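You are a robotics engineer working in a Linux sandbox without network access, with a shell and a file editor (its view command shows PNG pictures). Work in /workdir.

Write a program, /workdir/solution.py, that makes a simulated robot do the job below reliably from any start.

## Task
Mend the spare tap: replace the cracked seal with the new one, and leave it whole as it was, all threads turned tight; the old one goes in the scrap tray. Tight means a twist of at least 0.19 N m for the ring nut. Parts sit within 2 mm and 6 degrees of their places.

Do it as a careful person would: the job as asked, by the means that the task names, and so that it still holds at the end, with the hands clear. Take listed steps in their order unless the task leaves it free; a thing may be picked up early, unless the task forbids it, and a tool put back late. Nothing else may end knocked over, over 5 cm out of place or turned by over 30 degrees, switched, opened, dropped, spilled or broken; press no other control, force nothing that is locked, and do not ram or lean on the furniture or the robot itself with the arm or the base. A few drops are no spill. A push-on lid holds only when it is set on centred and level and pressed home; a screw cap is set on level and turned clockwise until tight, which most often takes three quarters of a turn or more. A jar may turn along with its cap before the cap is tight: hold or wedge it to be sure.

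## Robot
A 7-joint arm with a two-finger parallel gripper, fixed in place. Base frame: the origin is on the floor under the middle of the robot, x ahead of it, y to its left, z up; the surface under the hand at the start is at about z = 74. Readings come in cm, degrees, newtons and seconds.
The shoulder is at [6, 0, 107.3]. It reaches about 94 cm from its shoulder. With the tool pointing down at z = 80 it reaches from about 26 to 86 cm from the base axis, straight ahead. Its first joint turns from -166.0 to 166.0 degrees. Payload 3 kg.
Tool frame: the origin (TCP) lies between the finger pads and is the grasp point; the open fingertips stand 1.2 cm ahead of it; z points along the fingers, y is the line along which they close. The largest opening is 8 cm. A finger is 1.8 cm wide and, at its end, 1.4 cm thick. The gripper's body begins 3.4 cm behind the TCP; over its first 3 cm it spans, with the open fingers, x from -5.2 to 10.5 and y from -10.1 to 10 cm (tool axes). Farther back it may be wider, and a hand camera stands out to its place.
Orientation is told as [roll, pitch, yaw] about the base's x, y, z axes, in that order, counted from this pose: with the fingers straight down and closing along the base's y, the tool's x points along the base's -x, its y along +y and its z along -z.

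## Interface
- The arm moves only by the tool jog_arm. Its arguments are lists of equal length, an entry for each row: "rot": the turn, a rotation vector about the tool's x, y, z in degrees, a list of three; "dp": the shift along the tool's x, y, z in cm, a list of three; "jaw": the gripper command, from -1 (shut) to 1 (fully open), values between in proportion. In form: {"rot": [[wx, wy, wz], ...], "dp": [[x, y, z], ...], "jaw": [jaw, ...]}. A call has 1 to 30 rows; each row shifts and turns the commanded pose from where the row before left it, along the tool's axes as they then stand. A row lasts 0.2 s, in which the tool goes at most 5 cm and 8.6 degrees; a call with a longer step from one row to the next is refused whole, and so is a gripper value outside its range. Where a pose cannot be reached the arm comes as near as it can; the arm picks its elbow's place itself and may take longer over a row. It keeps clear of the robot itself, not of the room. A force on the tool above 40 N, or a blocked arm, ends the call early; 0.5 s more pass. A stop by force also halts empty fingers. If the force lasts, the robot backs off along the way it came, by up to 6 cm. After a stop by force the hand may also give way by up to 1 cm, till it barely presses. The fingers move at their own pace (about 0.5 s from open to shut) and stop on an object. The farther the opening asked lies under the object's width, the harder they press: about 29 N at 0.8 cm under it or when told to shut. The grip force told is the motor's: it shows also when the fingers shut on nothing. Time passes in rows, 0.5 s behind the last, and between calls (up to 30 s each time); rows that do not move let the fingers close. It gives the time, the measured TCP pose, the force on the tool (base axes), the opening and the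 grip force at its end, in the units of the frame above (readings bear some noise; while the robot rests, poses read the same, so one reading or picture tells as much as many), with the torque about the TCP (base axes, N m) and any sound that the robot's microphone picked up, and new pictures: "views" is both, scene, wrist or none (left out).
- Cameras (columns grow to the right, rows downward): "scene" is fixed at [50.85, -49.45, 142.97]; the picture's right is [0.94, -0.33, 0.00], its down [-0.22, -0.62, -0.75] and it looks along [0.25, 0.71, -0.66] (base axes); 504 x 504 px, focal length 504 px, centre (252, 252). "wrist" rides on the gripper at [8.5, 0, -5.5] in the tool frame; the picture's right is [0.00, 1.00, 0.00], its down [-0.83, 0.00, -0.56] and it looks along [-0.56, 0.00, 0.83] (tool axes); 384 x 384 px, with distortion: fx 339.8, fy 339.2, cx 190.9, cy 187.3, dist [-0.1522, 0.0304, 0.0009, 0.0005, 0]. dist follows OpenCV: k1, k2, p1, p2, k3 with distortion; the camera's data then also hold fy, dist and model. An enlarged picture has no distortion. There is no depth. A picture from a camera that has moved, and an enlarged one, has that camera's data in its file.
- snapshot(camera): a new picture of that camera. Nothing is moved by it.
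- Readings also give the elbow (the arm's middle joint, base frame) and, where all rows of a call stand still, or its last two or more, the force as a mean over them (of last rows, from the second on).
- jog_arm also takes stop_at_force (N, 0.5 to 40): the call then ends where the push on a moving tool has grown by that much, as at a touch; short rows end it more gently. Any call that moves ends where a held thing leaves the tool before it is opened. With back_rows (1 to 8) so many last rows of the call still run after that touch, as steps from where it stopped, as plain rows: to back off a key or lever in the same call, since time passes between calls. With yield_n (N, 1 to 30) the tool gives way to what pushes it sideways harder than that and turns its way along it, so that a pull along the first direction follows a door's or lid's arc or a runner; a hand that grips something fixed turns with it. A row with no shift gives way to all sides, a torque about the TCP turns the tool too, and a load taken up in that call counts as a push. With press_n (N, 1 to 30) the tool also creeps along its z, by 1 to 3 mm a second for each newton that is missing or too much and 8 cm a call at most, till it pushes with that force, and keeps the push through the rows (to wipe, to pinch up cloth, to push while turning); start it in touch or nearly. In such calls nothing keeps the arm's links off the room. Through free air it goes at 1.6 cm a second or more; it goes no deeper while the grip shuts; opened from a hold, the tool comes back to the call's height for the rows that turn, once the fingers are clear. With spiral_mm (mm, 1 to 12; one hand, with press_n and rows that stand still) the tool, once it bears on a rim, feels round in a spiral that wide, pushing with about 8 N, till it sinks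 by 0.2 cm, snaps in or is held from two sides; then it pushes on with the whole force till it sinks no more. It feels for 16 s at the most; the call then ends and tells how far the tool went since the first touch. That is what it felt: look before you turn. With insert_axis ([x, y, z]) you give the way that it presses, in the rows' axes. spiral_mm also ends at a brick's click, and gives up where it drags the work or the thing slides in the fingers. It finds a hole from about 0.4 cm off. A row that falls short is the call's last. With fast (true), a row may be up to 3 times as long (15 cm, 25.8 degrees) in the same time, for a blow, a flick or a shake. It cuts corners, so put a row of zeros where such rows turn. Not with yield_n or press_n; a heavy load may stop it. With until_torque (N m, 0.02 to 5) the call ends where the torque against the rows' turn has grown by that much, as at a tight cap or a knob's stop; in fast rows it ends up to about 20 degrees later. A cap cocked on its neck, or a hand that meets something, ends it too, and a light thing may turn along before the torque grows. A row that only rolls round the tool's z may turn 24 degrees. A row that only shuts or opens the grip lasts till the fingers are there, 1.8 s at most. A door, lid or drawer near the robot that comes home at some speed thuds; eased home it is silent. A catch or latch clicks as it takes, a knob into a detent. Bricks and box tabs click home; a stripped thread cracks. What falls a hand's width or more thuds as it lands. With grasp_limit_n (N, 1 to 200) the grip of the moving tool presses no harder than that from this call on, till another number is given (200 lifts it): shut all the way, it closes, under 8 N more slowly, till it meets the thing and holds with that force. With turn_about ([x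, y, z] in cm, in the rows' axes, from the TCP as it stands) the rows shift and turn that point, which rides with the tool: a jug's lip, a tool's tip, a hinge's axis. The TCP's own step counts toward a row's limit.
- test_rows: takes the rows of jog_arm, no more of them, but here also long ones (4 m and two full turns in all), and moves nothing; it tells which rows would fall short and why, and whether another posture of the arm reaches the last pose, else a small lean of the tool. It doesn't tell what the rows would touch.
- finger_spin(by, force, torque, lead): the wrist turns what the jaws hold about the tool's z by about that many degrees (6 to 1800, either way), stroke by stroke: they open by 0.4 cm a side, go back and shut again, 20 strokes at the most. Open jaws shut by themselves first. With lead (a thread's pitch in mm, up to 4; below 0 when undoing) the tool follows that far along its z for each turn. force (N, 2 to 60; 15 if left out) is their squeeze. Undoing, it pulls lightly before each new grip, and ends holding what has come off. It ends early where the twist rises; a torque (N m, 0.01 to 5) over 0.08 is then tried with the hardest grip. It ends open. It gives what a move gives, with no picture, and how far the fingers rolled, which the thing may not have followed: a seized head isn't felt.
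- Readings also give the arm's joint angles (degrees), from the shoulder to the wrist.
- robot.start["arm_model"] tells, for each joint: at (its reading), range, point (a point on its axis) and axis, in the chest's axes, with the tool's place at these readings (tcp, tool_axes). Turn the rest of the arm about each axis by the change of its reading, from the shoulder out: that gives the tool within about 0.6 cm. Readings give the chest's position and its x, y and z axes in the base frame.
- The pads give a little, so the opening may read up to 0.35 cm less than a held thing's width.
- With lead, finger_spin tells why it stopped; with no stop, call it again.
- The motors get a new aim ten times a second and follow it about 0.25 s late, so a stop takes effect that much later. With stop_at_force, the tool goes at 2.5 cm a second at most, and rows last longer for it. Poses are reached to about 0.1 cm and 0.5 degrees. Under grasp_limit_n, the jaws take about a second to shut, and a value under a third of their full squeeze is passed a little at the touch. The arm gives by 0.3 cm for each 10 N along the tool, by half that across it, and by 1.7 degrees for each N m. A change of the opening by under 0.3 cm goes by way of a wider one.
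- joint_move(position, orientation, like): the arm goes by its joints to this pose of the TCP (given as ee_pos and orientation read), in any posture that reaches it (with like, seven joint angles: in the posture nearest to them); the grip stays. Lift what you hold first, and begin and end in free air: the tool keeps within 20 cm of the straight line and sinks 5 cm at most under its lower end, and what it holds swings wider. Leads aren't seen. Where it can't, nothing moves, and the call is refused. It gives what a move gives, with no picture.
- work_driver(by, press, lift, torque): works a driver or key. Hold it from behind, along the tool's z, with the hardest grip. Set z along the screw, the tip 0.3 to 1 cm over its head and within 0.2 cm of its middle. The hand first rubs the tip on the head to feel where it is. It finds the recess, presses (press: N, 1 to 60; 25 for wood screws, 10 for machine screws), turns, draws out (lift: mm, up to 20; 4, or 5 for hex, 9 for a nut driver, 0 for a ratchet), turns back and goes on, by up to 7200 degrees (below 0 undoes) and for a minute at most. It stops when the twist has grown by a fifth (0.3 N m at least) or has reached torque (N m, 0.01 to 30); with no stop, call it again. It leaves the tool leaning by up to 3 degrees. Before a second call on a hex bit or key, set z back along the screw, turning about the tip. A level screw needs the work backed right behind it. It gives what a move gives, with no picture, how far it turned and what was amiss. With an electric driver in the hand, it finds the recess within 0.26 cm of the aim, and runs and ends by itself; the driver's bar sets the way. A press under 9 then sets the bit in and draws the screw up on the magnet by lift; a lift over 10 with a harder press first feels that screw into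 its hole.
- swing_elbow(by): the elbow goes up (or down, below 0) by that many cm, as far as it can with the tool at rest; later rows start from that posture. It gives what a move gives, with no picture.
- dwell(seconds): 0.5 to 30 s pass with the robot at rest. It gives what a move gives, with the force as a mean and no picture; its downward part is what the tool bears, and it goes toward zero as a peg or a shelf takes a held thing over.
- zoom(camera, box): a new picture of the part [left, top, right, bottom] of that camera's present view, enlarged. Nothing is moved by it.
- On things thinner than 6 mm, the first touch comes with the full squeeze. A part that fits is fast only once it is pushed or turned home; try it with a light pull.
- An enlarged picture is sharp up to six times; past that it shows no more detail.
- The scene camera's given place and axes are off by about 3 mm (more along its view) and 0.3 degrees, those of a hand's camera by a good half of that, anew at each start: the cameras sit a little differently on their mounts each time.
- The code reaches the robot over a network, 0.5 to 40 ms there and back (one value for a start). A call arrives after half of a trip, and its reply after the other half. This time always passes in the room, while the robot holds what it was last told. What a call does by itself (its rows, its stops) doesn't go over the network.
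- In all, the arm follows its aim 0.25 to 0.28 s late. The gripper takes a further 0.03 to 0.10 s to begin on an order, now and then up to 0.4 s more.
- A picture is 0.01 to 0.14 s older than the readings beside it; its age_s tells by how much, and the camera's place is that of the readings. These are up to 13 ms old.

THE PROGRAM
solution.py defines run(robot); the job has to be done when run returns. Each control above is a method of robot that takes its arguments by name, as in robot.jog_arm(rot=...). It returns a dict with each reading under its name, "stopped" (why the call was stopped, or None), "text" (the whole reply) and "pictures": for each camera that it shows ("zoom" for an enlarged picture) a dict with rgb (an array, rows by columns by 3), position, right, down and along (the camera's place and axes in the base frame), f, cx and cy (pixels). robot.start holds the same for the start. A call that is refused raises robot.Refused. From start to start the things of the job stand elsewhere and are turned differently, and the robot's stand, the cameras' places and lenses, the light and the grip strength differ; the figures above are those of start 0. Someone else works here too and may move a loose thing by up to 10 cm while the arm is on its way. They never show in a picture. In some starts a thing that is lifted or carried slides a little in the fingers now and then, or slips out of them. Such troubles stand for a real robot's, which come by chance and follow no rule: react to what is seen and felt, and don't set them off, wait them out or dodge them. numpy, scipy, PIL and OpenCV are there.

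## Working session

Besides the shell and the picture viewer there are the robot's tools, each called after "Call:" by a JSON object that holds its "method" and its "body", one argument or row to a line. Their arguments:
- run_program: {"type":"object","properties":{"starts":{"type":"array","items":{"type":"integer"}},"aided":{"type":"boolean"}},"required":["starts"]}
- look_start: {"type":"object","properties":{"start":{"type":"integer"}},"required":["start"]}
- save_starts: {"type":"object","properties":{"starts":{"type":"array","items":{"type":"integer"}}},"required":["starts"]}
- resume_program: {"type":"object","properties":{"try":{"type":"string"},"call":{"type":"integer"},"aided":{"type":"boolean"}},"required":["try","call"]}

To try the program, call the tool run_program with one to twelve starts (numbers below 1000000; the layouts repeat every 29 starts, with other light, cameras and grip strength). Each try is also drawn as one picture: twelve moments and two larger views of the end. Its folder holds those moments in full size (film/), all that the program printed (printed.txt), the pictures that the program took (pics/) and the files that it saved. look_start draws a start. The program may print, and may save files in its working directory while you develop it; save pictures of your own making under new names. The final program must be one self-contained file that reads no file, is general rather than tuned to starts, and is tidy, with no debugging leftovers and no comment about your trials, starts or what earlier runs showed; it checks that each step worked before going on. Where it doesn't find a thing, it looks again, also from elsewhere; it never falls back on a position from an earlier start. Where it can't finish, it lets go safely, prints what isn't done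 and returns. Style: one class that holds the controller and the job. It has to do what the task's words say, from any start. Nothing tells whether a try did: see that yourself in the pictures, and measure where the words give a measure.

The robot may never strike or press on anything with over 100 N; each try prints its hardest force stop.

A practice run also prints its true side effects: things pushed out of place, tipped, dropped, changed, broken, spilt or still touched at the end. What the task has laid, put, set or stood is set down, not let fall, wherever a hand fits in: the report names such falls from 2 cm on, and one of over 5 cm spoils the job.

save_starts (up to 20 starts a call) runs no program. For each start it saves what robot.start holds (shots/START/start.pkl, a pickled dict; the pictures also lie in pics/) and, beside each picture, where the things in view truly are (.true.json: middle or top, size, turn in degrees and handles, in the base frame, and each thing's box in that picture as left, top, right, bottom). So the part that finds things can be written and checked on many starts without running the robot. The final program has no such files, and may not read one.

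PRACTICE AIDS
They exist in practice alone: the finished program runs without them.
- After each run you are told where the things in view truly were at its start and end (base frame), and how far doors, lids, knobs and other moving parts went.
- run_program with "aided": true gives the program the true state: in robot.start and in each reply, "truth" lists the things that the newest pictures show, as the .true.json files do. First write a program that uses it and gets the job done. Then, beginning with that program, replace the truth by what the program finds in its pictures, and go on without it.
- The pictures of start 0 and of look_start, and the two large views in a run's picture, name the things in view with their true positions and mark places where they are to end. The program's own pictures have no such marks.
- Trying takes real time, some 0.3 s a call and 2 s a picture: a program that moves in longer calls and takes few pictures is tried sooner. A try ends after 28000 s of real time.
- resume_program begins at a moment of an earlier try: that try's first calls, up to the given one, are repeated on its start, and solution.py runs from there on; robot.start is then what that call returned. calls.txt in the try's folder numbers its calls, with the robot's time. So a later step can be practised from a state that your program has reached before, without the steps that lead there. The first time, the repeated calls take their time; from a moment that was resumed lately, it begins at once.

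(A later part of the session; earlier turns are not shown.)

```bash
cd /workdir; for s in 19 21 25; do echo == $s; n=$(grep -n "left the tool" runs/024_start$s/log.txt | head -1 | cut -d: -f1); sed -n "$((n-6)),$((n+14))p" runs/024_start$s/log.txt | cut -c1-200; done; grep -n "left the tool" runs/024_start*/calls.txt | cut -c1-250
```

```text
== 19
 592.6    fit o173 v59 24 [64.13 29.47 76.79] az 0.0 lean 0.0 share 0.46
 592.6    fit o174 v59 24 [64.6  29.76 76.79] az 0.0 lean 0.0 share 0.58
 592.6    fit o175 v59 24 [67.71 29.44 76.79] az 0.0 lean 0.0 share 0.71
 592.6    fit o176 v59 124 [66.48 29.49 74.01] az 168.9 lean 0.0 share 0.90
 592.6   confirm lever True [66.48 29.49 74.01] az 168.9 TRUE [63.7, 30.0, 75.4] yaw -101.0 tilt 0 [74.0, 76.8] 
 599.7   grasp lever err [-0.02 -0.01 -0.01] F [0.0, -0.5, 0.6] [-0.01  0.    1.59] pitch -0.3 w 3.92 q [27, 48, -1, 96, 1, 36, 37] clear 4.8 
 602.3    STOP [66.45 29.44 93.64] [-0.3, 0.5, -0.5] [-0.02, 0.02, 0.01] 0.01 stopped in row 10: the held thing left the tool; the commanded pose is
 602.3    !! lower_onto_tap RuntimeError('the lever left the fingers')
 602.3   !! put_on RuntimeError('the lever left the fingers')
 604.5  clear_hand  
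 609.2   fit o177 v60 90 [72.43 11.7  74.01] az 169.3 lean 0.0 share 0.72
 609.2   fit o178 v61 40 [72.4  11.58 74.01] az 169.3 lean 0.0 share 0.85
 609.2  inspect_tap [72.4  11.58 74.01] az 169.3 TRUE [72.3, 11.5, 82.2] yaw -101.0 tilt 0 [74.0, 90.4] 
 614.6    fit o179 v63 24 [74.06 28.64 76.79] az 0.0 lean 0.0 share 0.54
 614.6    fit o180 v63 24 [75.58 27.05 76.79] az 0.0 lean 0.0 share 0.50
 614.6    fit o181 v63 24 [75.95 26.87 76.79] az 0.0 lean 0.0 share 0.42
 614.6    fit o182 v63 24 [72.67 28.98 76.79] az 0.0 lean 0.0 share 0.33
 614.6    fit o183 v63 24 [74.44 28.38 76.79] az 0.0 lean 0.0 share 0.54
 614.6    fit o184 v64 24 [69.08 12.34 77.99] az 0.0 lean 0.0 share 0.62
 614.6    fit o185 v64 24 [70.53 12.19 77.99] az 0.0 lean 0.0 share 0.46
 614.6    fit o186 v64 24 [69.11 12.62 77.99] az 0.0 lean 0.0 share 0.50
== 21
 237.6     fit o118 v29 40 [77.61 -2.62 74.02] az -178.6 lean 0.0 share 0.90
 237.6    inspect_tap [77.61 -2.62 74.02] az -178.6 TRUE [77.6, -2.5, 82.2] yaw -89.0 tilt 0 [74.0, 90.4] 
 237.6    fit o119 v29 98 [77.55 -2.6  79.5 ] az -178.6 lean 0.0 share 0.88
 237.6    fit o120 v30 48 [77.55 -2.6  79.5 ] az -177.5 lean 0.0 share 0.71
 237.6   seen_on_tap spout True [77.55 -2.6  79.5 ] az -177.5 dz -0.02 TRUE [77.6, -2.5, 85.1] yaw -88.0 tilt 2 [84.5, 85.7] 
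 251.5   grasp spout err [ 0.02  0.   -0.01] F [0.0, 0.6, -0.3] [ 3.73 -0.    5.02] pitch 16.2 w 1.86 q [-17, 36, 14, 112, -19, 18, -172] clear 11.0 
 257.1   STOP [72.6  -2.92 95.02] [-1.1, 0.2, 0.5] [0.01, 0.0, 0.02] 0.02 stopped in row 24: the held thing left the tool; the commanded pose is
 257.1   !! take_off RuntimeError('the spout left the fingers')
 259.1  clear_hand  
 265.0   fit o121 v31 91 [77.67 -2.63 74.02] az -178.5 lean 0.0 share 0.77
 265.0   fit o122 v32 40 [77.64 -2.62 74.02] az -178.5 lean 0.0 share 0.95
 265.0  inspect_tap [77.64 -2.62 74.02] az -178.5 TRUE [77.6, -2.5, 82.2] yaw -89.0 tilt 0 [74.0, 90.4] 
 266.4     fit o123 v33 91 [77.65 -2.62 74.02] az -178.5 lean 0.0 share 0.78
 266.4     fit o124 v34 40 [77.61 -2.61 74.02] az -178.5 lean 0.0 share 0.90
 266.4    inspect_tap [77.61 -2.61 74.02] az -178.5 TRUE [77.6, -2.5, 82.2] yaw -89.0 tilt 0 [74.0, 90.4] 
 266.4    fit o125 v34 98 [77.62 -2.61 80.46] az -178.5 lean 0.0 share 0.33
 271.1     fit o126 v35 89 [77.6  -2.61 74.02] az -178.7 lean 0.0 share 0.82
 271.1     fit o127 v36 40 [77.62 -2.59 74.02] az -178.7 lean 0.0 share 0.93
 271.1    inspect_tap [77.62 -2.59 74.02] az -178.7 TRUE [77.6, -2.5, 82.2] yaw -89.0 tilt 0 [74.0, 90.4] 
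 271.1    fit o128 v36 98 [77.63 -2.61 81.1 ] az -178.7 lean 0.0 share 0.45
 277.4     fit o129 v37 90 [77.69 -2.55 74.02] az -178.7 lean 0.0 share 0.76
== 25
 390.2   seen_on_tap new seal True [79.54 28.19 78.42] az 169.8 dz -0.04 TRUE [79.6, 28.3, 79.0] yaw -122.0 tilt 0 [78.5, 79.5] 
 390.2  fit_new_seal ===== [6.4s]
 398.1    fit o131 v45 160 [67.61 48.24 73.96] az 170.4 lean 0.0 share 0.82
 398.1    fit o132 v45 48 [67.61 48.24 73.96] az 170.4 lean 0.0 share 0.55
 398.1   confirm spout True [67.61 48.24 73.96] az 170.4 TRUE [67.7, 48.3, 79.5] yaw -98.0 tilt 0 [79.0, 80.0] 
 405.3   grasp spout err [ 0.01 -0.01 -0.  ] F [-0.3, -0.7, 0.3] [3.71 0.   5.06] pitch 16.5 w 1.86 q [41, 55, 1, 82, -24, 35, -110] clear 5.0 
 407.7    STOP [62.7  49.01 94.06] [0.1, 0.4, 0.3] [0.04, -0.01, 0.01] 0.0 stopped in row 10: the held thing left the tool; the commanded pose is
 407.7    !! lower_onto_tap RuntimeError('the spout left the fingers')
 407.7   !! put_on RuntimeError('the spout left the fingers')
 410.0  clear_hand  
 414.4   fit o133 v46 89 [79.63 28.18 73.96] az 169.7 lean 0.0 share 0.87
 414.4   fit o134 v47 40 [79.54 28.21 73.96] az 169.7 lean 0.0 share 0.80
 414.4  inspect_tap [79.54 28.21 73.96] az 169.7 TRUE [79.6, 28.3, 82.2] yaw -100.0 tilt 0 [74.0, 90.4] 
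 418.3    fit o135 v49 160 [65.76 48.24 73.96] az 170.3 lean 0.0 share 0.95
 418.3    fit o136 v48 48 [65.76 48.24 73.96] az 168.2 lean 0.0 share 0.46
 418.3   hunt spout [65.76 48.24 73.96] az 168.2 TRUE [65.8, 48.4, 79.5] yaw -104.0 tilt 0 [79.0, 80.0] [1.8s]
 426.0    fit o137 v50 160 [65.75 48.31 73.96] az 168.2 lean 0.0 share 0.79
 426.0    fit o138 v50 48 [65.75 48.31 73.96] az 165.9 lean 0.0 share 0.45
 426.0   confirm spout True [65.75 48.31 73.96] az 165.9 TRUE [65.8, 48.4, 79.5] yaw -104.0 tilt 0 [79.0, 80.0] 
 432.0   grasp spout err [0.01 0.   0.03] F [-0.3, 0.4, 0.6] [3.73 0.   5.06] pitch 16.1 w 1.86 q [44, 54, 0, 83, -23, 37, -104] clear 4.5 
 438.5     fit o139 v51 220 [79.45 28.14 92.38] az 170.0 lean 0.7 share 0.69
```

```bash
cd /workdir && wc -l src/* && cat build.sh && cat src/a_head.py src/b_geom.py
```

```text
    4 src/a0.py
   23 src/a_head.py
   72 src/b_geom.py
  131 src/c_vision.py
  166 src/d_parts.py
  114 src/dev.py
 1000 src/e_class.py
 1510 total
#!/bin/bash
cd /workdir; cat src/a_head.py src/b_geom.py src/c_vision.py src/d_parts.py src/e_class.py > tap.py
if [ "$1" = dev ]; then cat tap.py src/dev.py $2 > solution.py; else cp tap.py solution.py; fi
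python3 -m pyflakes tap.py 2>/dev/null; python3 -c "import ast;ast.parse(open('/workdir/solution.py').read())"
"""Mends the spare tap: strips it down to the cracked seal, swaps the seal and builds it up again.

Lengths are in cm, angles in degrees. A pose is a pair (origin, axes) in the base frame; a part's
origin is the middle of its underside and its x runs along its handle or pipe.
"""
from functools import partial

import cv2
import numpy as np
from scipy.optimize import least_squares
from scipy.spatial.transform import Rotation

UP = np.array([0.0, 0.0, 1.0])
LEVEL = np.eye(3)
TOOL_DOWN = np.diag([-1.0, 1.0, -1.0])
CAMERA = np.array([8.5, 0.0, -5.5])             # the hand camera's place in the tool frame
SIGHT = np.array([-0.5627, 0.0, 0.8266])        # and the way it looks
TABLE_GUESS = 74.0
CELL = 0.5                                      # of the room map
GRID = np.arange(-100, 110, CELL)
ATTEMPTS = 4                                    # at each step of the job


# ---------------------------------------------------------------- geometry

def turn(axis, degrees):
    return Rotation.from_euler(axis, degrees, degrees=True).as_matrix()


def heading(azimuth):
    return turn('z', azimuth)[:, 0]


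def azimuth_of(vector):
    return np.degrees(np.arctan2(vector[1], vector[0]))


def wrap(degrees):
    return (degrees + 180) % 360 - 180


def angle_between(a, b):
    return np.degrees(Rotation.from_matrix(a.T @ b).magnitude())


def lean_of(axes):
    """How far a part's own z is from upright, in degrees."""
    return np.degrees(np.arccos(np.clip(axes[2, 2], -1, 1)))


def at_height(point, z):
    return np.array([point[0], point[1], z], float)


def hand(azimuth, tilt=0.0):
    """Tool axes: fingers down, leaned by tilt toward azimuth, the camera on the other side."""
    return turn('z', azimuth) @ turn('y', -tilt) @ TOOL_DOWN


def side_hand(azimuth, tilt):
    """Tool axes: fingers leaned by tilt toward azimuth, the camera on top."""
    return hand(azimuth + 180, -tilt)


def displaced(pose, frame, change):
    """A pose (origin, axes) shifted by change[:3] and turned by change[3:] along frame's axes."""
    spin = Rotation.from_rotvec(change[..., 3:] @ frame.T, degrees=True).as_matrix()
    return pose[0] + change[..., :3] @ frame.T, spin @ pose[1]


def placed(points, pose):
    return np.asarray(points) @ pose[1].T + pose[0]


def circle(radius, z, wall=0, count=40, centre=(0, 0)):
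    """Edge samples (point, tangent, facing). An edge at the foot of an outer (1) or inner (-1)
    wall shows only where that wall faces the camera."""
    a = np.linspace(0, 2 * np.pi, count, endpoint=False)
    out = np.c_[np.cos(a), np.sin(a), 0 * a]
    return np.stack([out * radius + [*centre, z], np.cross(UP, out), out * wall], axis=1)


def segment(a, b, count, facing=(0, 0, 0)):
    a, b = np.array(a, float), np.array(b, float)
    points = a + np.outer((np.arange(count) + 0.5) / count, b - a)
    along = (b - a) / np.linalg.norm(b - a)
    return np.stack([points, 0 * points + along, 0 * points + facing], axis=1)


def rectangle(length, width, z, count, wall=0):
    corners = [np.array([x * length / 2, y * width / 2, z]) for x, y in ((1, 1), (-1, 1), (-1, -1), (1, -1))]
    return np.concatenate([segment(a, b, count, wall * np.cross(b - a, UP) / np.linalg.norm(b - a))
                           for a, b in zip(corners, corners[1:] + corners[:1])])
```

```bash
cd /workdir && cat src/c_vision.py src/d_parts.py
```

```text
# ---------------------------------------------------------------- pictures

def project(view, points):
    """Pixel coordinates of base-frame points."""
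    local = (np.asarray(points) - view['origin']) @ view['axes']
    depth = np.maximum(local[..., 2], 0.01)
    x, y = np.clip(local[..., 0] / depth, -3, 3), np.clip(local[..., 1] / depth, -3, 3)
    k1, k2, p1, p2 = view['dist'][:4]
    r2 = np.minimum(x * x + y * y, 1.0)
    gain = 1 + k1 * r2 + k2 * r2 * r2
    x, y = x * gain + 2 * p1 * x * y + p2 * (r2 + 2 * x * x), y * gain + p1 * (r2 + 2 * y * y) + 2 * p2 * x * y
    return np.stack([x, y], axis=-1) * view['focal'] + view['centre']


def on_plane(view, pixel, z):
    """Where the ray through a pixel of an undistorted picture meets the height z."""
    ray = view['axes'] @ np.r_[(pixel - view['centre']) / view['focal'], 1]
    return view['origin'] + ray * (z - view['origin'][2]) / ray[2]


def sample(image, pixels):
    pixels = np.asarray(pixels, np.float32)
    flat = pixels.reshape(-1, pixels.shape[-2], 2)
    values = cv2.remap(np.asarray(image, np.float32), flat, None, cv2.INTER_LINEAR)
    return values.reshape(pixels.shape[:-1] + image.shape[2:])


def log_colour(view, blur):
    return np.log(cv2.GaussianBlur(view['rgb'].astype(np.float32), (0, 0), blur) + 8)


def slopes(image):
    return cv2.Sobel(image, -1, 1, 0) / 8, cv2.Sobel(image, -1, 0, 1) / 8


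def table_mask(view):
    """Pixels of the bare table top: the large, smooth, greenish patches."""
    colour = log_colour(view, 1.5)
    green = colour[..., 1] - (colour[..., 0] + colour[..., 2]) / 2
    smooth = (np.hypot(*slopes(colour)).max(axis=2) < 0.02) & (np.hypot(*slopes(green)) < 0.008)
    smooth = cv2.morphologyEx(smooth.astype(np.uint8), cv2.MORPH_OPEN, np.ones((3, 3)))
    labels = cv2.connectedComponents(smooth, connectivity=4)[1]
    area = np.bincount(labels.ravel())
    tint, warmth = (np.bincount(labels.ravel(), v.ravel()) / np.maximum(area, 1)
                    for v in (green, colour[..., 0] - colour[..., 2]))
    area[0] = 0
    main = np.argmax(area * np.clip(tint + 0.01, 0, 0.06))
    alike = (area > 0.012 * labels.size) & (abs(tint - tint[main]) < 0.04) & (abs(warmth - warmth[main]) < 0.25)
    return alike[labels] & (green > tint[main] - 0.075)


def outline_pixels(view, edges, pose):
    """Pixels, unit normals and visibility of a part's edge samples at one pose or at many."""
    origin, back = pose[0][..., None, :], np.swapaxes(pose[1], -1, -2)
    points = edges[:, 0] @ back + origin
    pixels = project(view, points)
    along = project(view, points + 0.02 * edges[:, 1] @ back) - pixels
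    normals = along[..., ::-1] * [1, -1] / (np.linalg.norm(along, axis=-1, keepdims=True) + 1e-9)
    sight = view['origin'] - points
    facing = np.sum(edges[:, 2] @ back * sight, axis=-1) / np.linalg.norm(sight, axis=-1)
    inside = np.all((pixels > 2) & (pixels < len(view['rgb']) - 3), axis=-1)
    return pixels, normals, inside & ((facing > 0.08) | ~edges[:, 2].any(axis=1))


def edge_contrast(gradient, pixels, normals):
    """The colour step across the normals, less the step along them."""
    gx, gy = sample(gradient[0], pixels), sample(gradient[1], pixels)
    nx, ny = normals[..., :1].astype(np.float32), normals[..., 1:].astype(np.float32)
    across, along = np.linalg.norm(gx * nx + gy * ny, axis=-1), np.linalg.norm(gx * ny - gy * nx, axis=-1)
    return np.maximum(across - along, 0)


def colour_gradient(view, blur):
    return [g * 2.5 * np.hypot(blur, 1) for g in slopes(log_colour(view, blur))]


def search_outline(view, edges, pose, frame, reach, step, keep=1):
    """The poses, on a grid round pose, at which a part's edges best match the picture.
    reach and step each hold three shifts and three turns along frame's axes."""
    ranges = [np.arange(-round(r / s), round(r / s) + 1) * s if r else [0.0] for r, s in zip(reach, step)]
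    changes = np.stack(np.meshgrid(*ranges), axis=-1).reshape(-1, 6)
    scale = view['focal'][0] / np.linalg.norm(pose[0] - view['origin'])
    gradient = colour_gradient(view, max(1.0, 0.45 * scale * max(step[:3])))
    scores = []
    for chunk in np.array_split(changes, 1 + len(changes) // 2000):
        pixels, normals, shown = outline_pixels(view, edges, displaced(pose, frame, chunk))
        contrast = edge_contrast(gradient, pixels, normals)
        scores.append(np.sum(shown * contrast / (contrast + 0.15), axis=1) / np.maximum(shown.sum(axis=1), len(edges) / 2))
    scores, best = np.concatenate(scores), []
    for _ in range(keep):
        change = changes[scores.argmax()]
        best.append(displaced(pose, frame, change))
        scores[np.linalg.norm(changes[:, :3] - change[:3], axis=1) < min(2, np.ptp(edges[:, 0, 0]) / 2)] = -1
    return best


def fit_outline(views, edges, pose, frame, spread):
    """Draws a part's edges onto those in the pictures; spread is how far each of the six
    coordinates may be off. Returns the pose and the share of the edges that were found."""
    spread, change, share = np.array(spread, float), np.zeros(6), 0.0
    gradients = [colour_gradient(view, 1.0) for view in views]
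    for window in (0.2, 0.15, 0.1, 0.08, 0.06, 0.05, 0.05):
        rows, targets, hits, count = [np.eye(6)], [-change / np.maximum(spread, 1e-9)], 0, 0
        for view, gradient in zip(views, gradients):
            scale = view['focal'][0] / np.linalg.norm(pose[0] - view['origin'])
            span = max(2.0, window * scale)
            pixels, normals, shown = outline_pixels(view, edges, displaced(pose, frame, change))
            nudged = outline_pixels(view, edges, displaced(pose, frame, change + 0.01 * np.diag(spread)))[0]
            jacobian = np.sum((nudged - pixels) * normals, axis=-1).T / 0.01
            offsets = np.linspace(-1.5, 1.5, 49) * span
            profile = edge_contrast(gradient, pixels[:, None] + offsets[:, None] * normals[:, None], normals[:, None])
            peaks = (profile[:, 1:-1] > profile[:, :-2]) & (profile[:, 1:-1] >= profile[:, 2:])
            merit = peaks * profile[:, 1:-1] * np.exp(-0.5 * (offsets[1:-1] / span) ** 2)
            index = merit.argmax(axis=1) + 1
            offset, contrast = offsets[index], profile[np.arange(len(index)), index] * peaks.any(axis=1)
            weight = shown * contrast / (contrast + 0.1) / (1 + (2.5 * offset / span) ** 2)
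            gain = np.sqrt(weight) / (0.04 * scale)
            rows.append(jacobian * gain[:, None])
            targets.append(offset * gain)
            hits += np.sum(shown & (contrast > 0.05) & (abs(offset) < max(1.2, 0.04 * scale)))
            count += max(shown.sum(), len(edges) / 3)
        change += spread * np.linalg.lstsq(np.vstack(rows), np.concatenate(targets), rcond=None)[0]
        share = hits / count
    return displaced(pose, frame, change), share


def tint(view, points):
    """Logarithms of red, green and blue at base-frame points."""
    return sample(log_colour(view, 0.7), project(view, points)).T


# ---------------------------------------------------------------- the things of the job

# Heights over the table.
PLATE_TOP, STEM_TOP, DOTS_TOP = 1.2, 16.4, 17.62
LEVER_TOP, DOT_RADIUS, DOT_GAP = 2.78, 0.28, 1.0
PITCH = 0.15                                    # of the nut's thread
LEVER_SAG = 3.2                                 # how far its handle's weight tips it on the stem
STROKE = (-75, 165)                             # the hand's turns from the arm's bearing that bound a stroke
NUDGES = [(0, 0), (0.08, 0), (-0.08, 0), (0, 0.08), (0, -0.08), (0.17, 0), (-0.17, 0), (0, 0.17), (0, -0.17)]
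TIGHT = 0.19                                    # N m
STIFFNESS = 67                                  # of the arm across the tool, N / cm


def raised(edges, z):
    return edges + np.array([[0, 0, z], [0, 0, 0], [0, 0, 0]])


PLATE = rectangle(12, 16, PLATE_TOP - 0.1, 25)
STEM = rectangle(0.885, 0.885, STEM_TOP - 0.05, 10)
CORE = np.concatenate([STEM, circle(1.085, 13.92), circle(1.655, 12.82)])
TRAY = rectangle(12.5, 10.5, 2.3, 20)
RING = np.concatenate([circle(2.55, 0.94), circle(1.99, 0.91), circle(2.55, 0.055, 1), circle(2.0, 0.06, -1)])
DOT = circle(DOT_RADIUS, 0, 0, 24)
DOTS = np.concatenate([circle(DOT_RADIUS, LEVER_TOP, 0, 24, (0, side * DOT_GAP / 2)) for side in (-1, 1)])
LEVER = np.concatenate([segment((2.8, side * y, z), (7, side * y, z), 8) for side in (-1, 1) for y, z in ((0.8, 2.02), (0.59, 2.37))]
                       + [segment((x, -0.5, z), (x, 0.5, z), 10) for x, z in ((7.51, 2.09), (7.3, 2.37))]
                       + [circle(1.92, 2.32, 0, 24), DOTS])
PIPE = np.concatenate([segment((3.5, y, 2.8), (12, y, 4.8), 12) for y in (-0.85, -0.6, 0.6, 0.85)])

GREY = (-0.8, -0.4), (0.5, 0.04)

# seat: height of the underside on the tap; entry: where it first fits closely on the way down;
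# grasp: the TCP in the part's frame; width, squeeze: opening and force of the grip;
# edges: its outline on the table or tap, and held: as the hand camera sees it in the fingers;
# face: radius and height of the top; colour: bounds on that top's warmth and greenness;
# boxes: (from x, to x, half width, top) for the room map.
PARTS = {
    'lever': dict(seat=14.8, entry=16.1, grasp=(0, 0, 1.6), width=3.95, squeeze=25, held=LEVER,
                  edges=np.concatenate([circle(1.93, 2.34), circle(1.97, 0, 1)]), face=(1.4, 2.6), colour=GREY,
                  boxes=[(-2, 2, 2, 2.8), (0, 7.6, 0.8, 2.5)]),
    'cover': dict(seat=13.2, entry=14.0, grasp=(0, 0, 1.4), width=4.65, squeeze=20,
                  edges=np.concatenate([circle(1.895, 1.4), circle(1.15, 1.4), circle(2.35, 0.885, 1), circle(2.35, 0, 1)]),
                  face=(1.5, 1.4), colour=GREY, boxes=[(-2.4, 2.4, 2.4, 1.4)]),
    'nut': dict(seat=11.5, entry=12.8, grasp=(0, 0, 1.85), width=4.65, squeeze=25,
                edges=np.concatenate([circle(2.305, 1.68), circle(1.225, 1.69), circle(2.32, 0.01, 1)]),
                face=(1.8, 1.7), colour=((-0.4, 0.17), (4, 1)), boxes=[(-2.4, 2.4, 2.4, 1.7)]),
    'spout': dict(seat=5.5, entry=12.8, grasp=(5, 0, 3.8), width=1.87, squeeze=200,
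                  edges=raised(RING, 5), held=np.concatenate([raised(RING, 5), circle(2.02, 0.05, 0, 60)]),
                  face=(2.3, 6), colour=GREY, boxes=[(-2.6, 2.6, 2.6, 6), (0, 15, 1.2, 6.6)]),
    'old seal': dict(seat=4.5, entry=12.8, grasp=(-0.21, 0, 1.68), width=5.05, squeeze=12,
                     edges=RING, face=(2.3, 1), colour=((0.1, -0.4), (1.6, 0.05)), boxes=[(-2.6, 2.6, 2.6, 1)]),
    'new seal': dict(seat=4.5, entry=12.8, grasp=(-0.21, 0, 1.68), width=5.05, squeeze=10,
                     edges=RING, face=(2.3, 1), colour=((-4, -0.4), (-0.55, 0.06)), boxes=[(-2.6, 2.6, 2.6, 1)]),
}
BOXES = dict({name: part['boxes'] for name, part in PARTS.items()},
             body=[(-6, 6, 8, PLATE_TOP), (-2.6, 2.6, 2.6, STEM_TOP)], tray=[(-6.6, 6.6, 5.6, 2.5)])

# Views of the lever's dots that tie the camera to the tool: the hand's turn from the arm's
# bearing, its lean outward and sideways, and the dots' place in the tool frame.
CALIBRATION_VIEWS = [(0, 10, 0, (-5, 0, 15)), (-50, 0, 0, (-7, 0, 6.5)), (-15, 25, 0, (5.5, 0, 8)),
                     (25, 5, 20, (1, 5, 7.5)), (65, 5, -20, (1, -5, 7.5)), (105, 25, 0, (-3, 0, 7)),
                     (150, 0, 0, (5.5, 0, 7)), (130, 0, 0, (0, 0, 5.5))]


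def find_dots(view, top, reach):
    """The places of the lever's red and blue dot, lying level within reach of top; or None."""
    reds, blues = [], []
    for pose in search_outline(view, DOT, (top, LEVEL), LEVEL, (reach, reach, 0, 0, 0, 0), (0.06,) * 6, 14):
        r, g, b = np.median(tint(view, pose[0] + 0.6 * DOT[:, 0]), axis=1)
        for spots, strength in ((reds, r - (g + b) / 2), (blues, b - (r + g) / 2)):
            if strength > 0.15:
                (centre, _), share = fit_outline([view], DOT, pose, LEVEL, (0.05, 0.05, 0, 0, 0, 0))
                if share > 0.6:
                    spots.append((share + min(strength, 0.6), centre))
    pairs = [(a + b, red, blue) for a, red in reds for b, blue in blues if abs(np.linalg.norm(red - blue) - DOT_GAP) < 0.15]
    return np.array(max(pairs, key=lambda pair: pair[0])[1:]) if pairs else None


def right_colour(name, view, points):
    """The share of the points at which the picture has the colour of a part's top."""
    r, g, b = tint(view, points)
    low, high = PARTS[name]['colour']
    colours = np.c_[r - b, g - (r + b) / 2]
    return np.mean(np.all((colours > low) & (colours < high), axis=1))


def unhidden(edges, view, pose, tap):
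    """Those edge samples of a part that the bare core of the tap does not hide."""
    points = edges[:, 0] @ pose[1].T + pose[0]
    rays = view['origin'] - points
    path = points - tap + np.linspace(0.3, 13, 60)[:, None, None] * rays / rays[:, 2:]
    radius = np.select([path[..., 2] < z for z in (12.8, 14, STEM_TOP)], (1.95, 1.08, 0.6))
    return edges[np.all(np.linalg.norm(path[..., :2], axis=-1) >= radius, axis=0)]


def hand_points(opening):
    """Points on the skin of the fingers, gripper body, camera and wrist, in the tool frame."""
    half = opening / 2
    points = [(x, side * y, z) for x in (-0.9, 0.9) for side in (-1, 1)
              for y, z in ((half, 1.2), (half + 1.4, 1.2), (half + 1.6, -0.6), (half + 2.6, -2.5))]
    points += [(side * x, y, z) for side in (-1, 1) for y in np.linspace(-10, 10, 11) for x, z in ((1.7, -3.3), (3, -9))]
    points += [(x, y, z) for y in (-1.6, 1.6)
               for x, z in ((-2.9, -4.5), (-5.2, -4.5), (-5.2, -8.4), (5, -7.5), (7.5, -6.2), (9.3, -4.9), (11, -7.1))]
    points += [(r * np.cos(a), r * np.sin(a), z) for r, z in ((5, -13), (6, -18), (7, -24))
               for a in np.arange(8) * np.pi / 4]
    return np.array(points, float)


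def footprint(name):
    """Points that cover a thing's ground plan, in its own frame."""
    return np.array([(x, y, 0.0) for start, end, half, _ in BOXES[name]
                     for x in np.linspace(start, end, 2 + int((end - start) / 2.5)) for y in (-half, 0, half)])


def depth_of(name, axes):
    """How far a round part in that attitude reaches below its origin."""
    return BOXES[name][0][2] * np.sin(np.radians(lean_of(axes)))


def cells(points):
    """Room map indices of points."""
    index = np.clip(np.round((np.asarray(points)[..., :2] - GRID[0]) / CELL).astype(int), 0, len(GRID) - 1)
    return index[..., 0], index[..., 1]


def fill_hull(image, points, value):
    rows, columns = cells(points)
    patch = cv2.fillConvexPoly(np.zeros(image.shape, np.uint8), cv2.convexHull(np.c_[columns, rows].astype(np.int32)), 1)
    return np.where(patch > 0, np.maximum(image, value), image)


def distance_from(mask):
    """Signed distance of each map cell from the masked ones."""
    outside, inside = (cv2.distanceTransform(m.astype(np.uint8), cv2.DIST_L2, 5) for m in (~mask, mask))
    return np.clip(outside - inside, -200, 200) * CELL


def to_map(view, image, z):
    """An image of the view's size, laid on the room map at height z."""
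    points = np.stack(np.broadcast_arrays(GRID[:, None], GRID[None, :], z), axis=-1)
    ahead = (points - view['origin']) @ view['axes'][:, 2] > 1
    return sample(image, project(view, points)) * ahead


def best_rectangles(mask, bare, length, width, count):
    """Centres, turns and scores of the rectangles that the mask fills and the bare table surrounds."""
    mask, bare = mask[::2, ::2].astype(np.float32), bare[::2, ::2].astype(np.float32)
    offsets = np.stack(np.meshgrid(*[np.arange(-15, 16) * 2 * CELL] * 2, indexing='ij'), axis=-1)
    angles, scores = np.arange(0, 180, 6), []

    def mean_over(image, kernel):
        return cv2.filter2D(image, -1, (kernel / kernel.sum()).astype(np.float32))

    for angle in angles:
        beyond = np.max(abs(offsets @ turn('z', angle)[:2, :2]) - [length / 2, width / 2], axis=-1)
        filled = mean_over(mask, np.clip(0.5 - beyond, 0, 1)) - mean_over(mask, (beyond > 0.3) & (beyond < 2.5))
        scores.append(filled * (0.2 + mean_over(bare, (beyond > 1) & (beyond < 5))))
    x, y = np.meshgrid(GRID[::2], GRID[::2], indexing='ij')
    scores, found = np.array(scores) * (np.hypot(x, y) < 95), []
    for _ in range(count):
        k, i, j = np.unravel_index(scores.argmax(), scores.shape)
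        found.append((np.array([x[i, j], y[i, j]]), angles[k], scores[k, i, j]))
        scores *= np.hypot(x - x[i, j], y - y[i, j]) > 10
    return found
```

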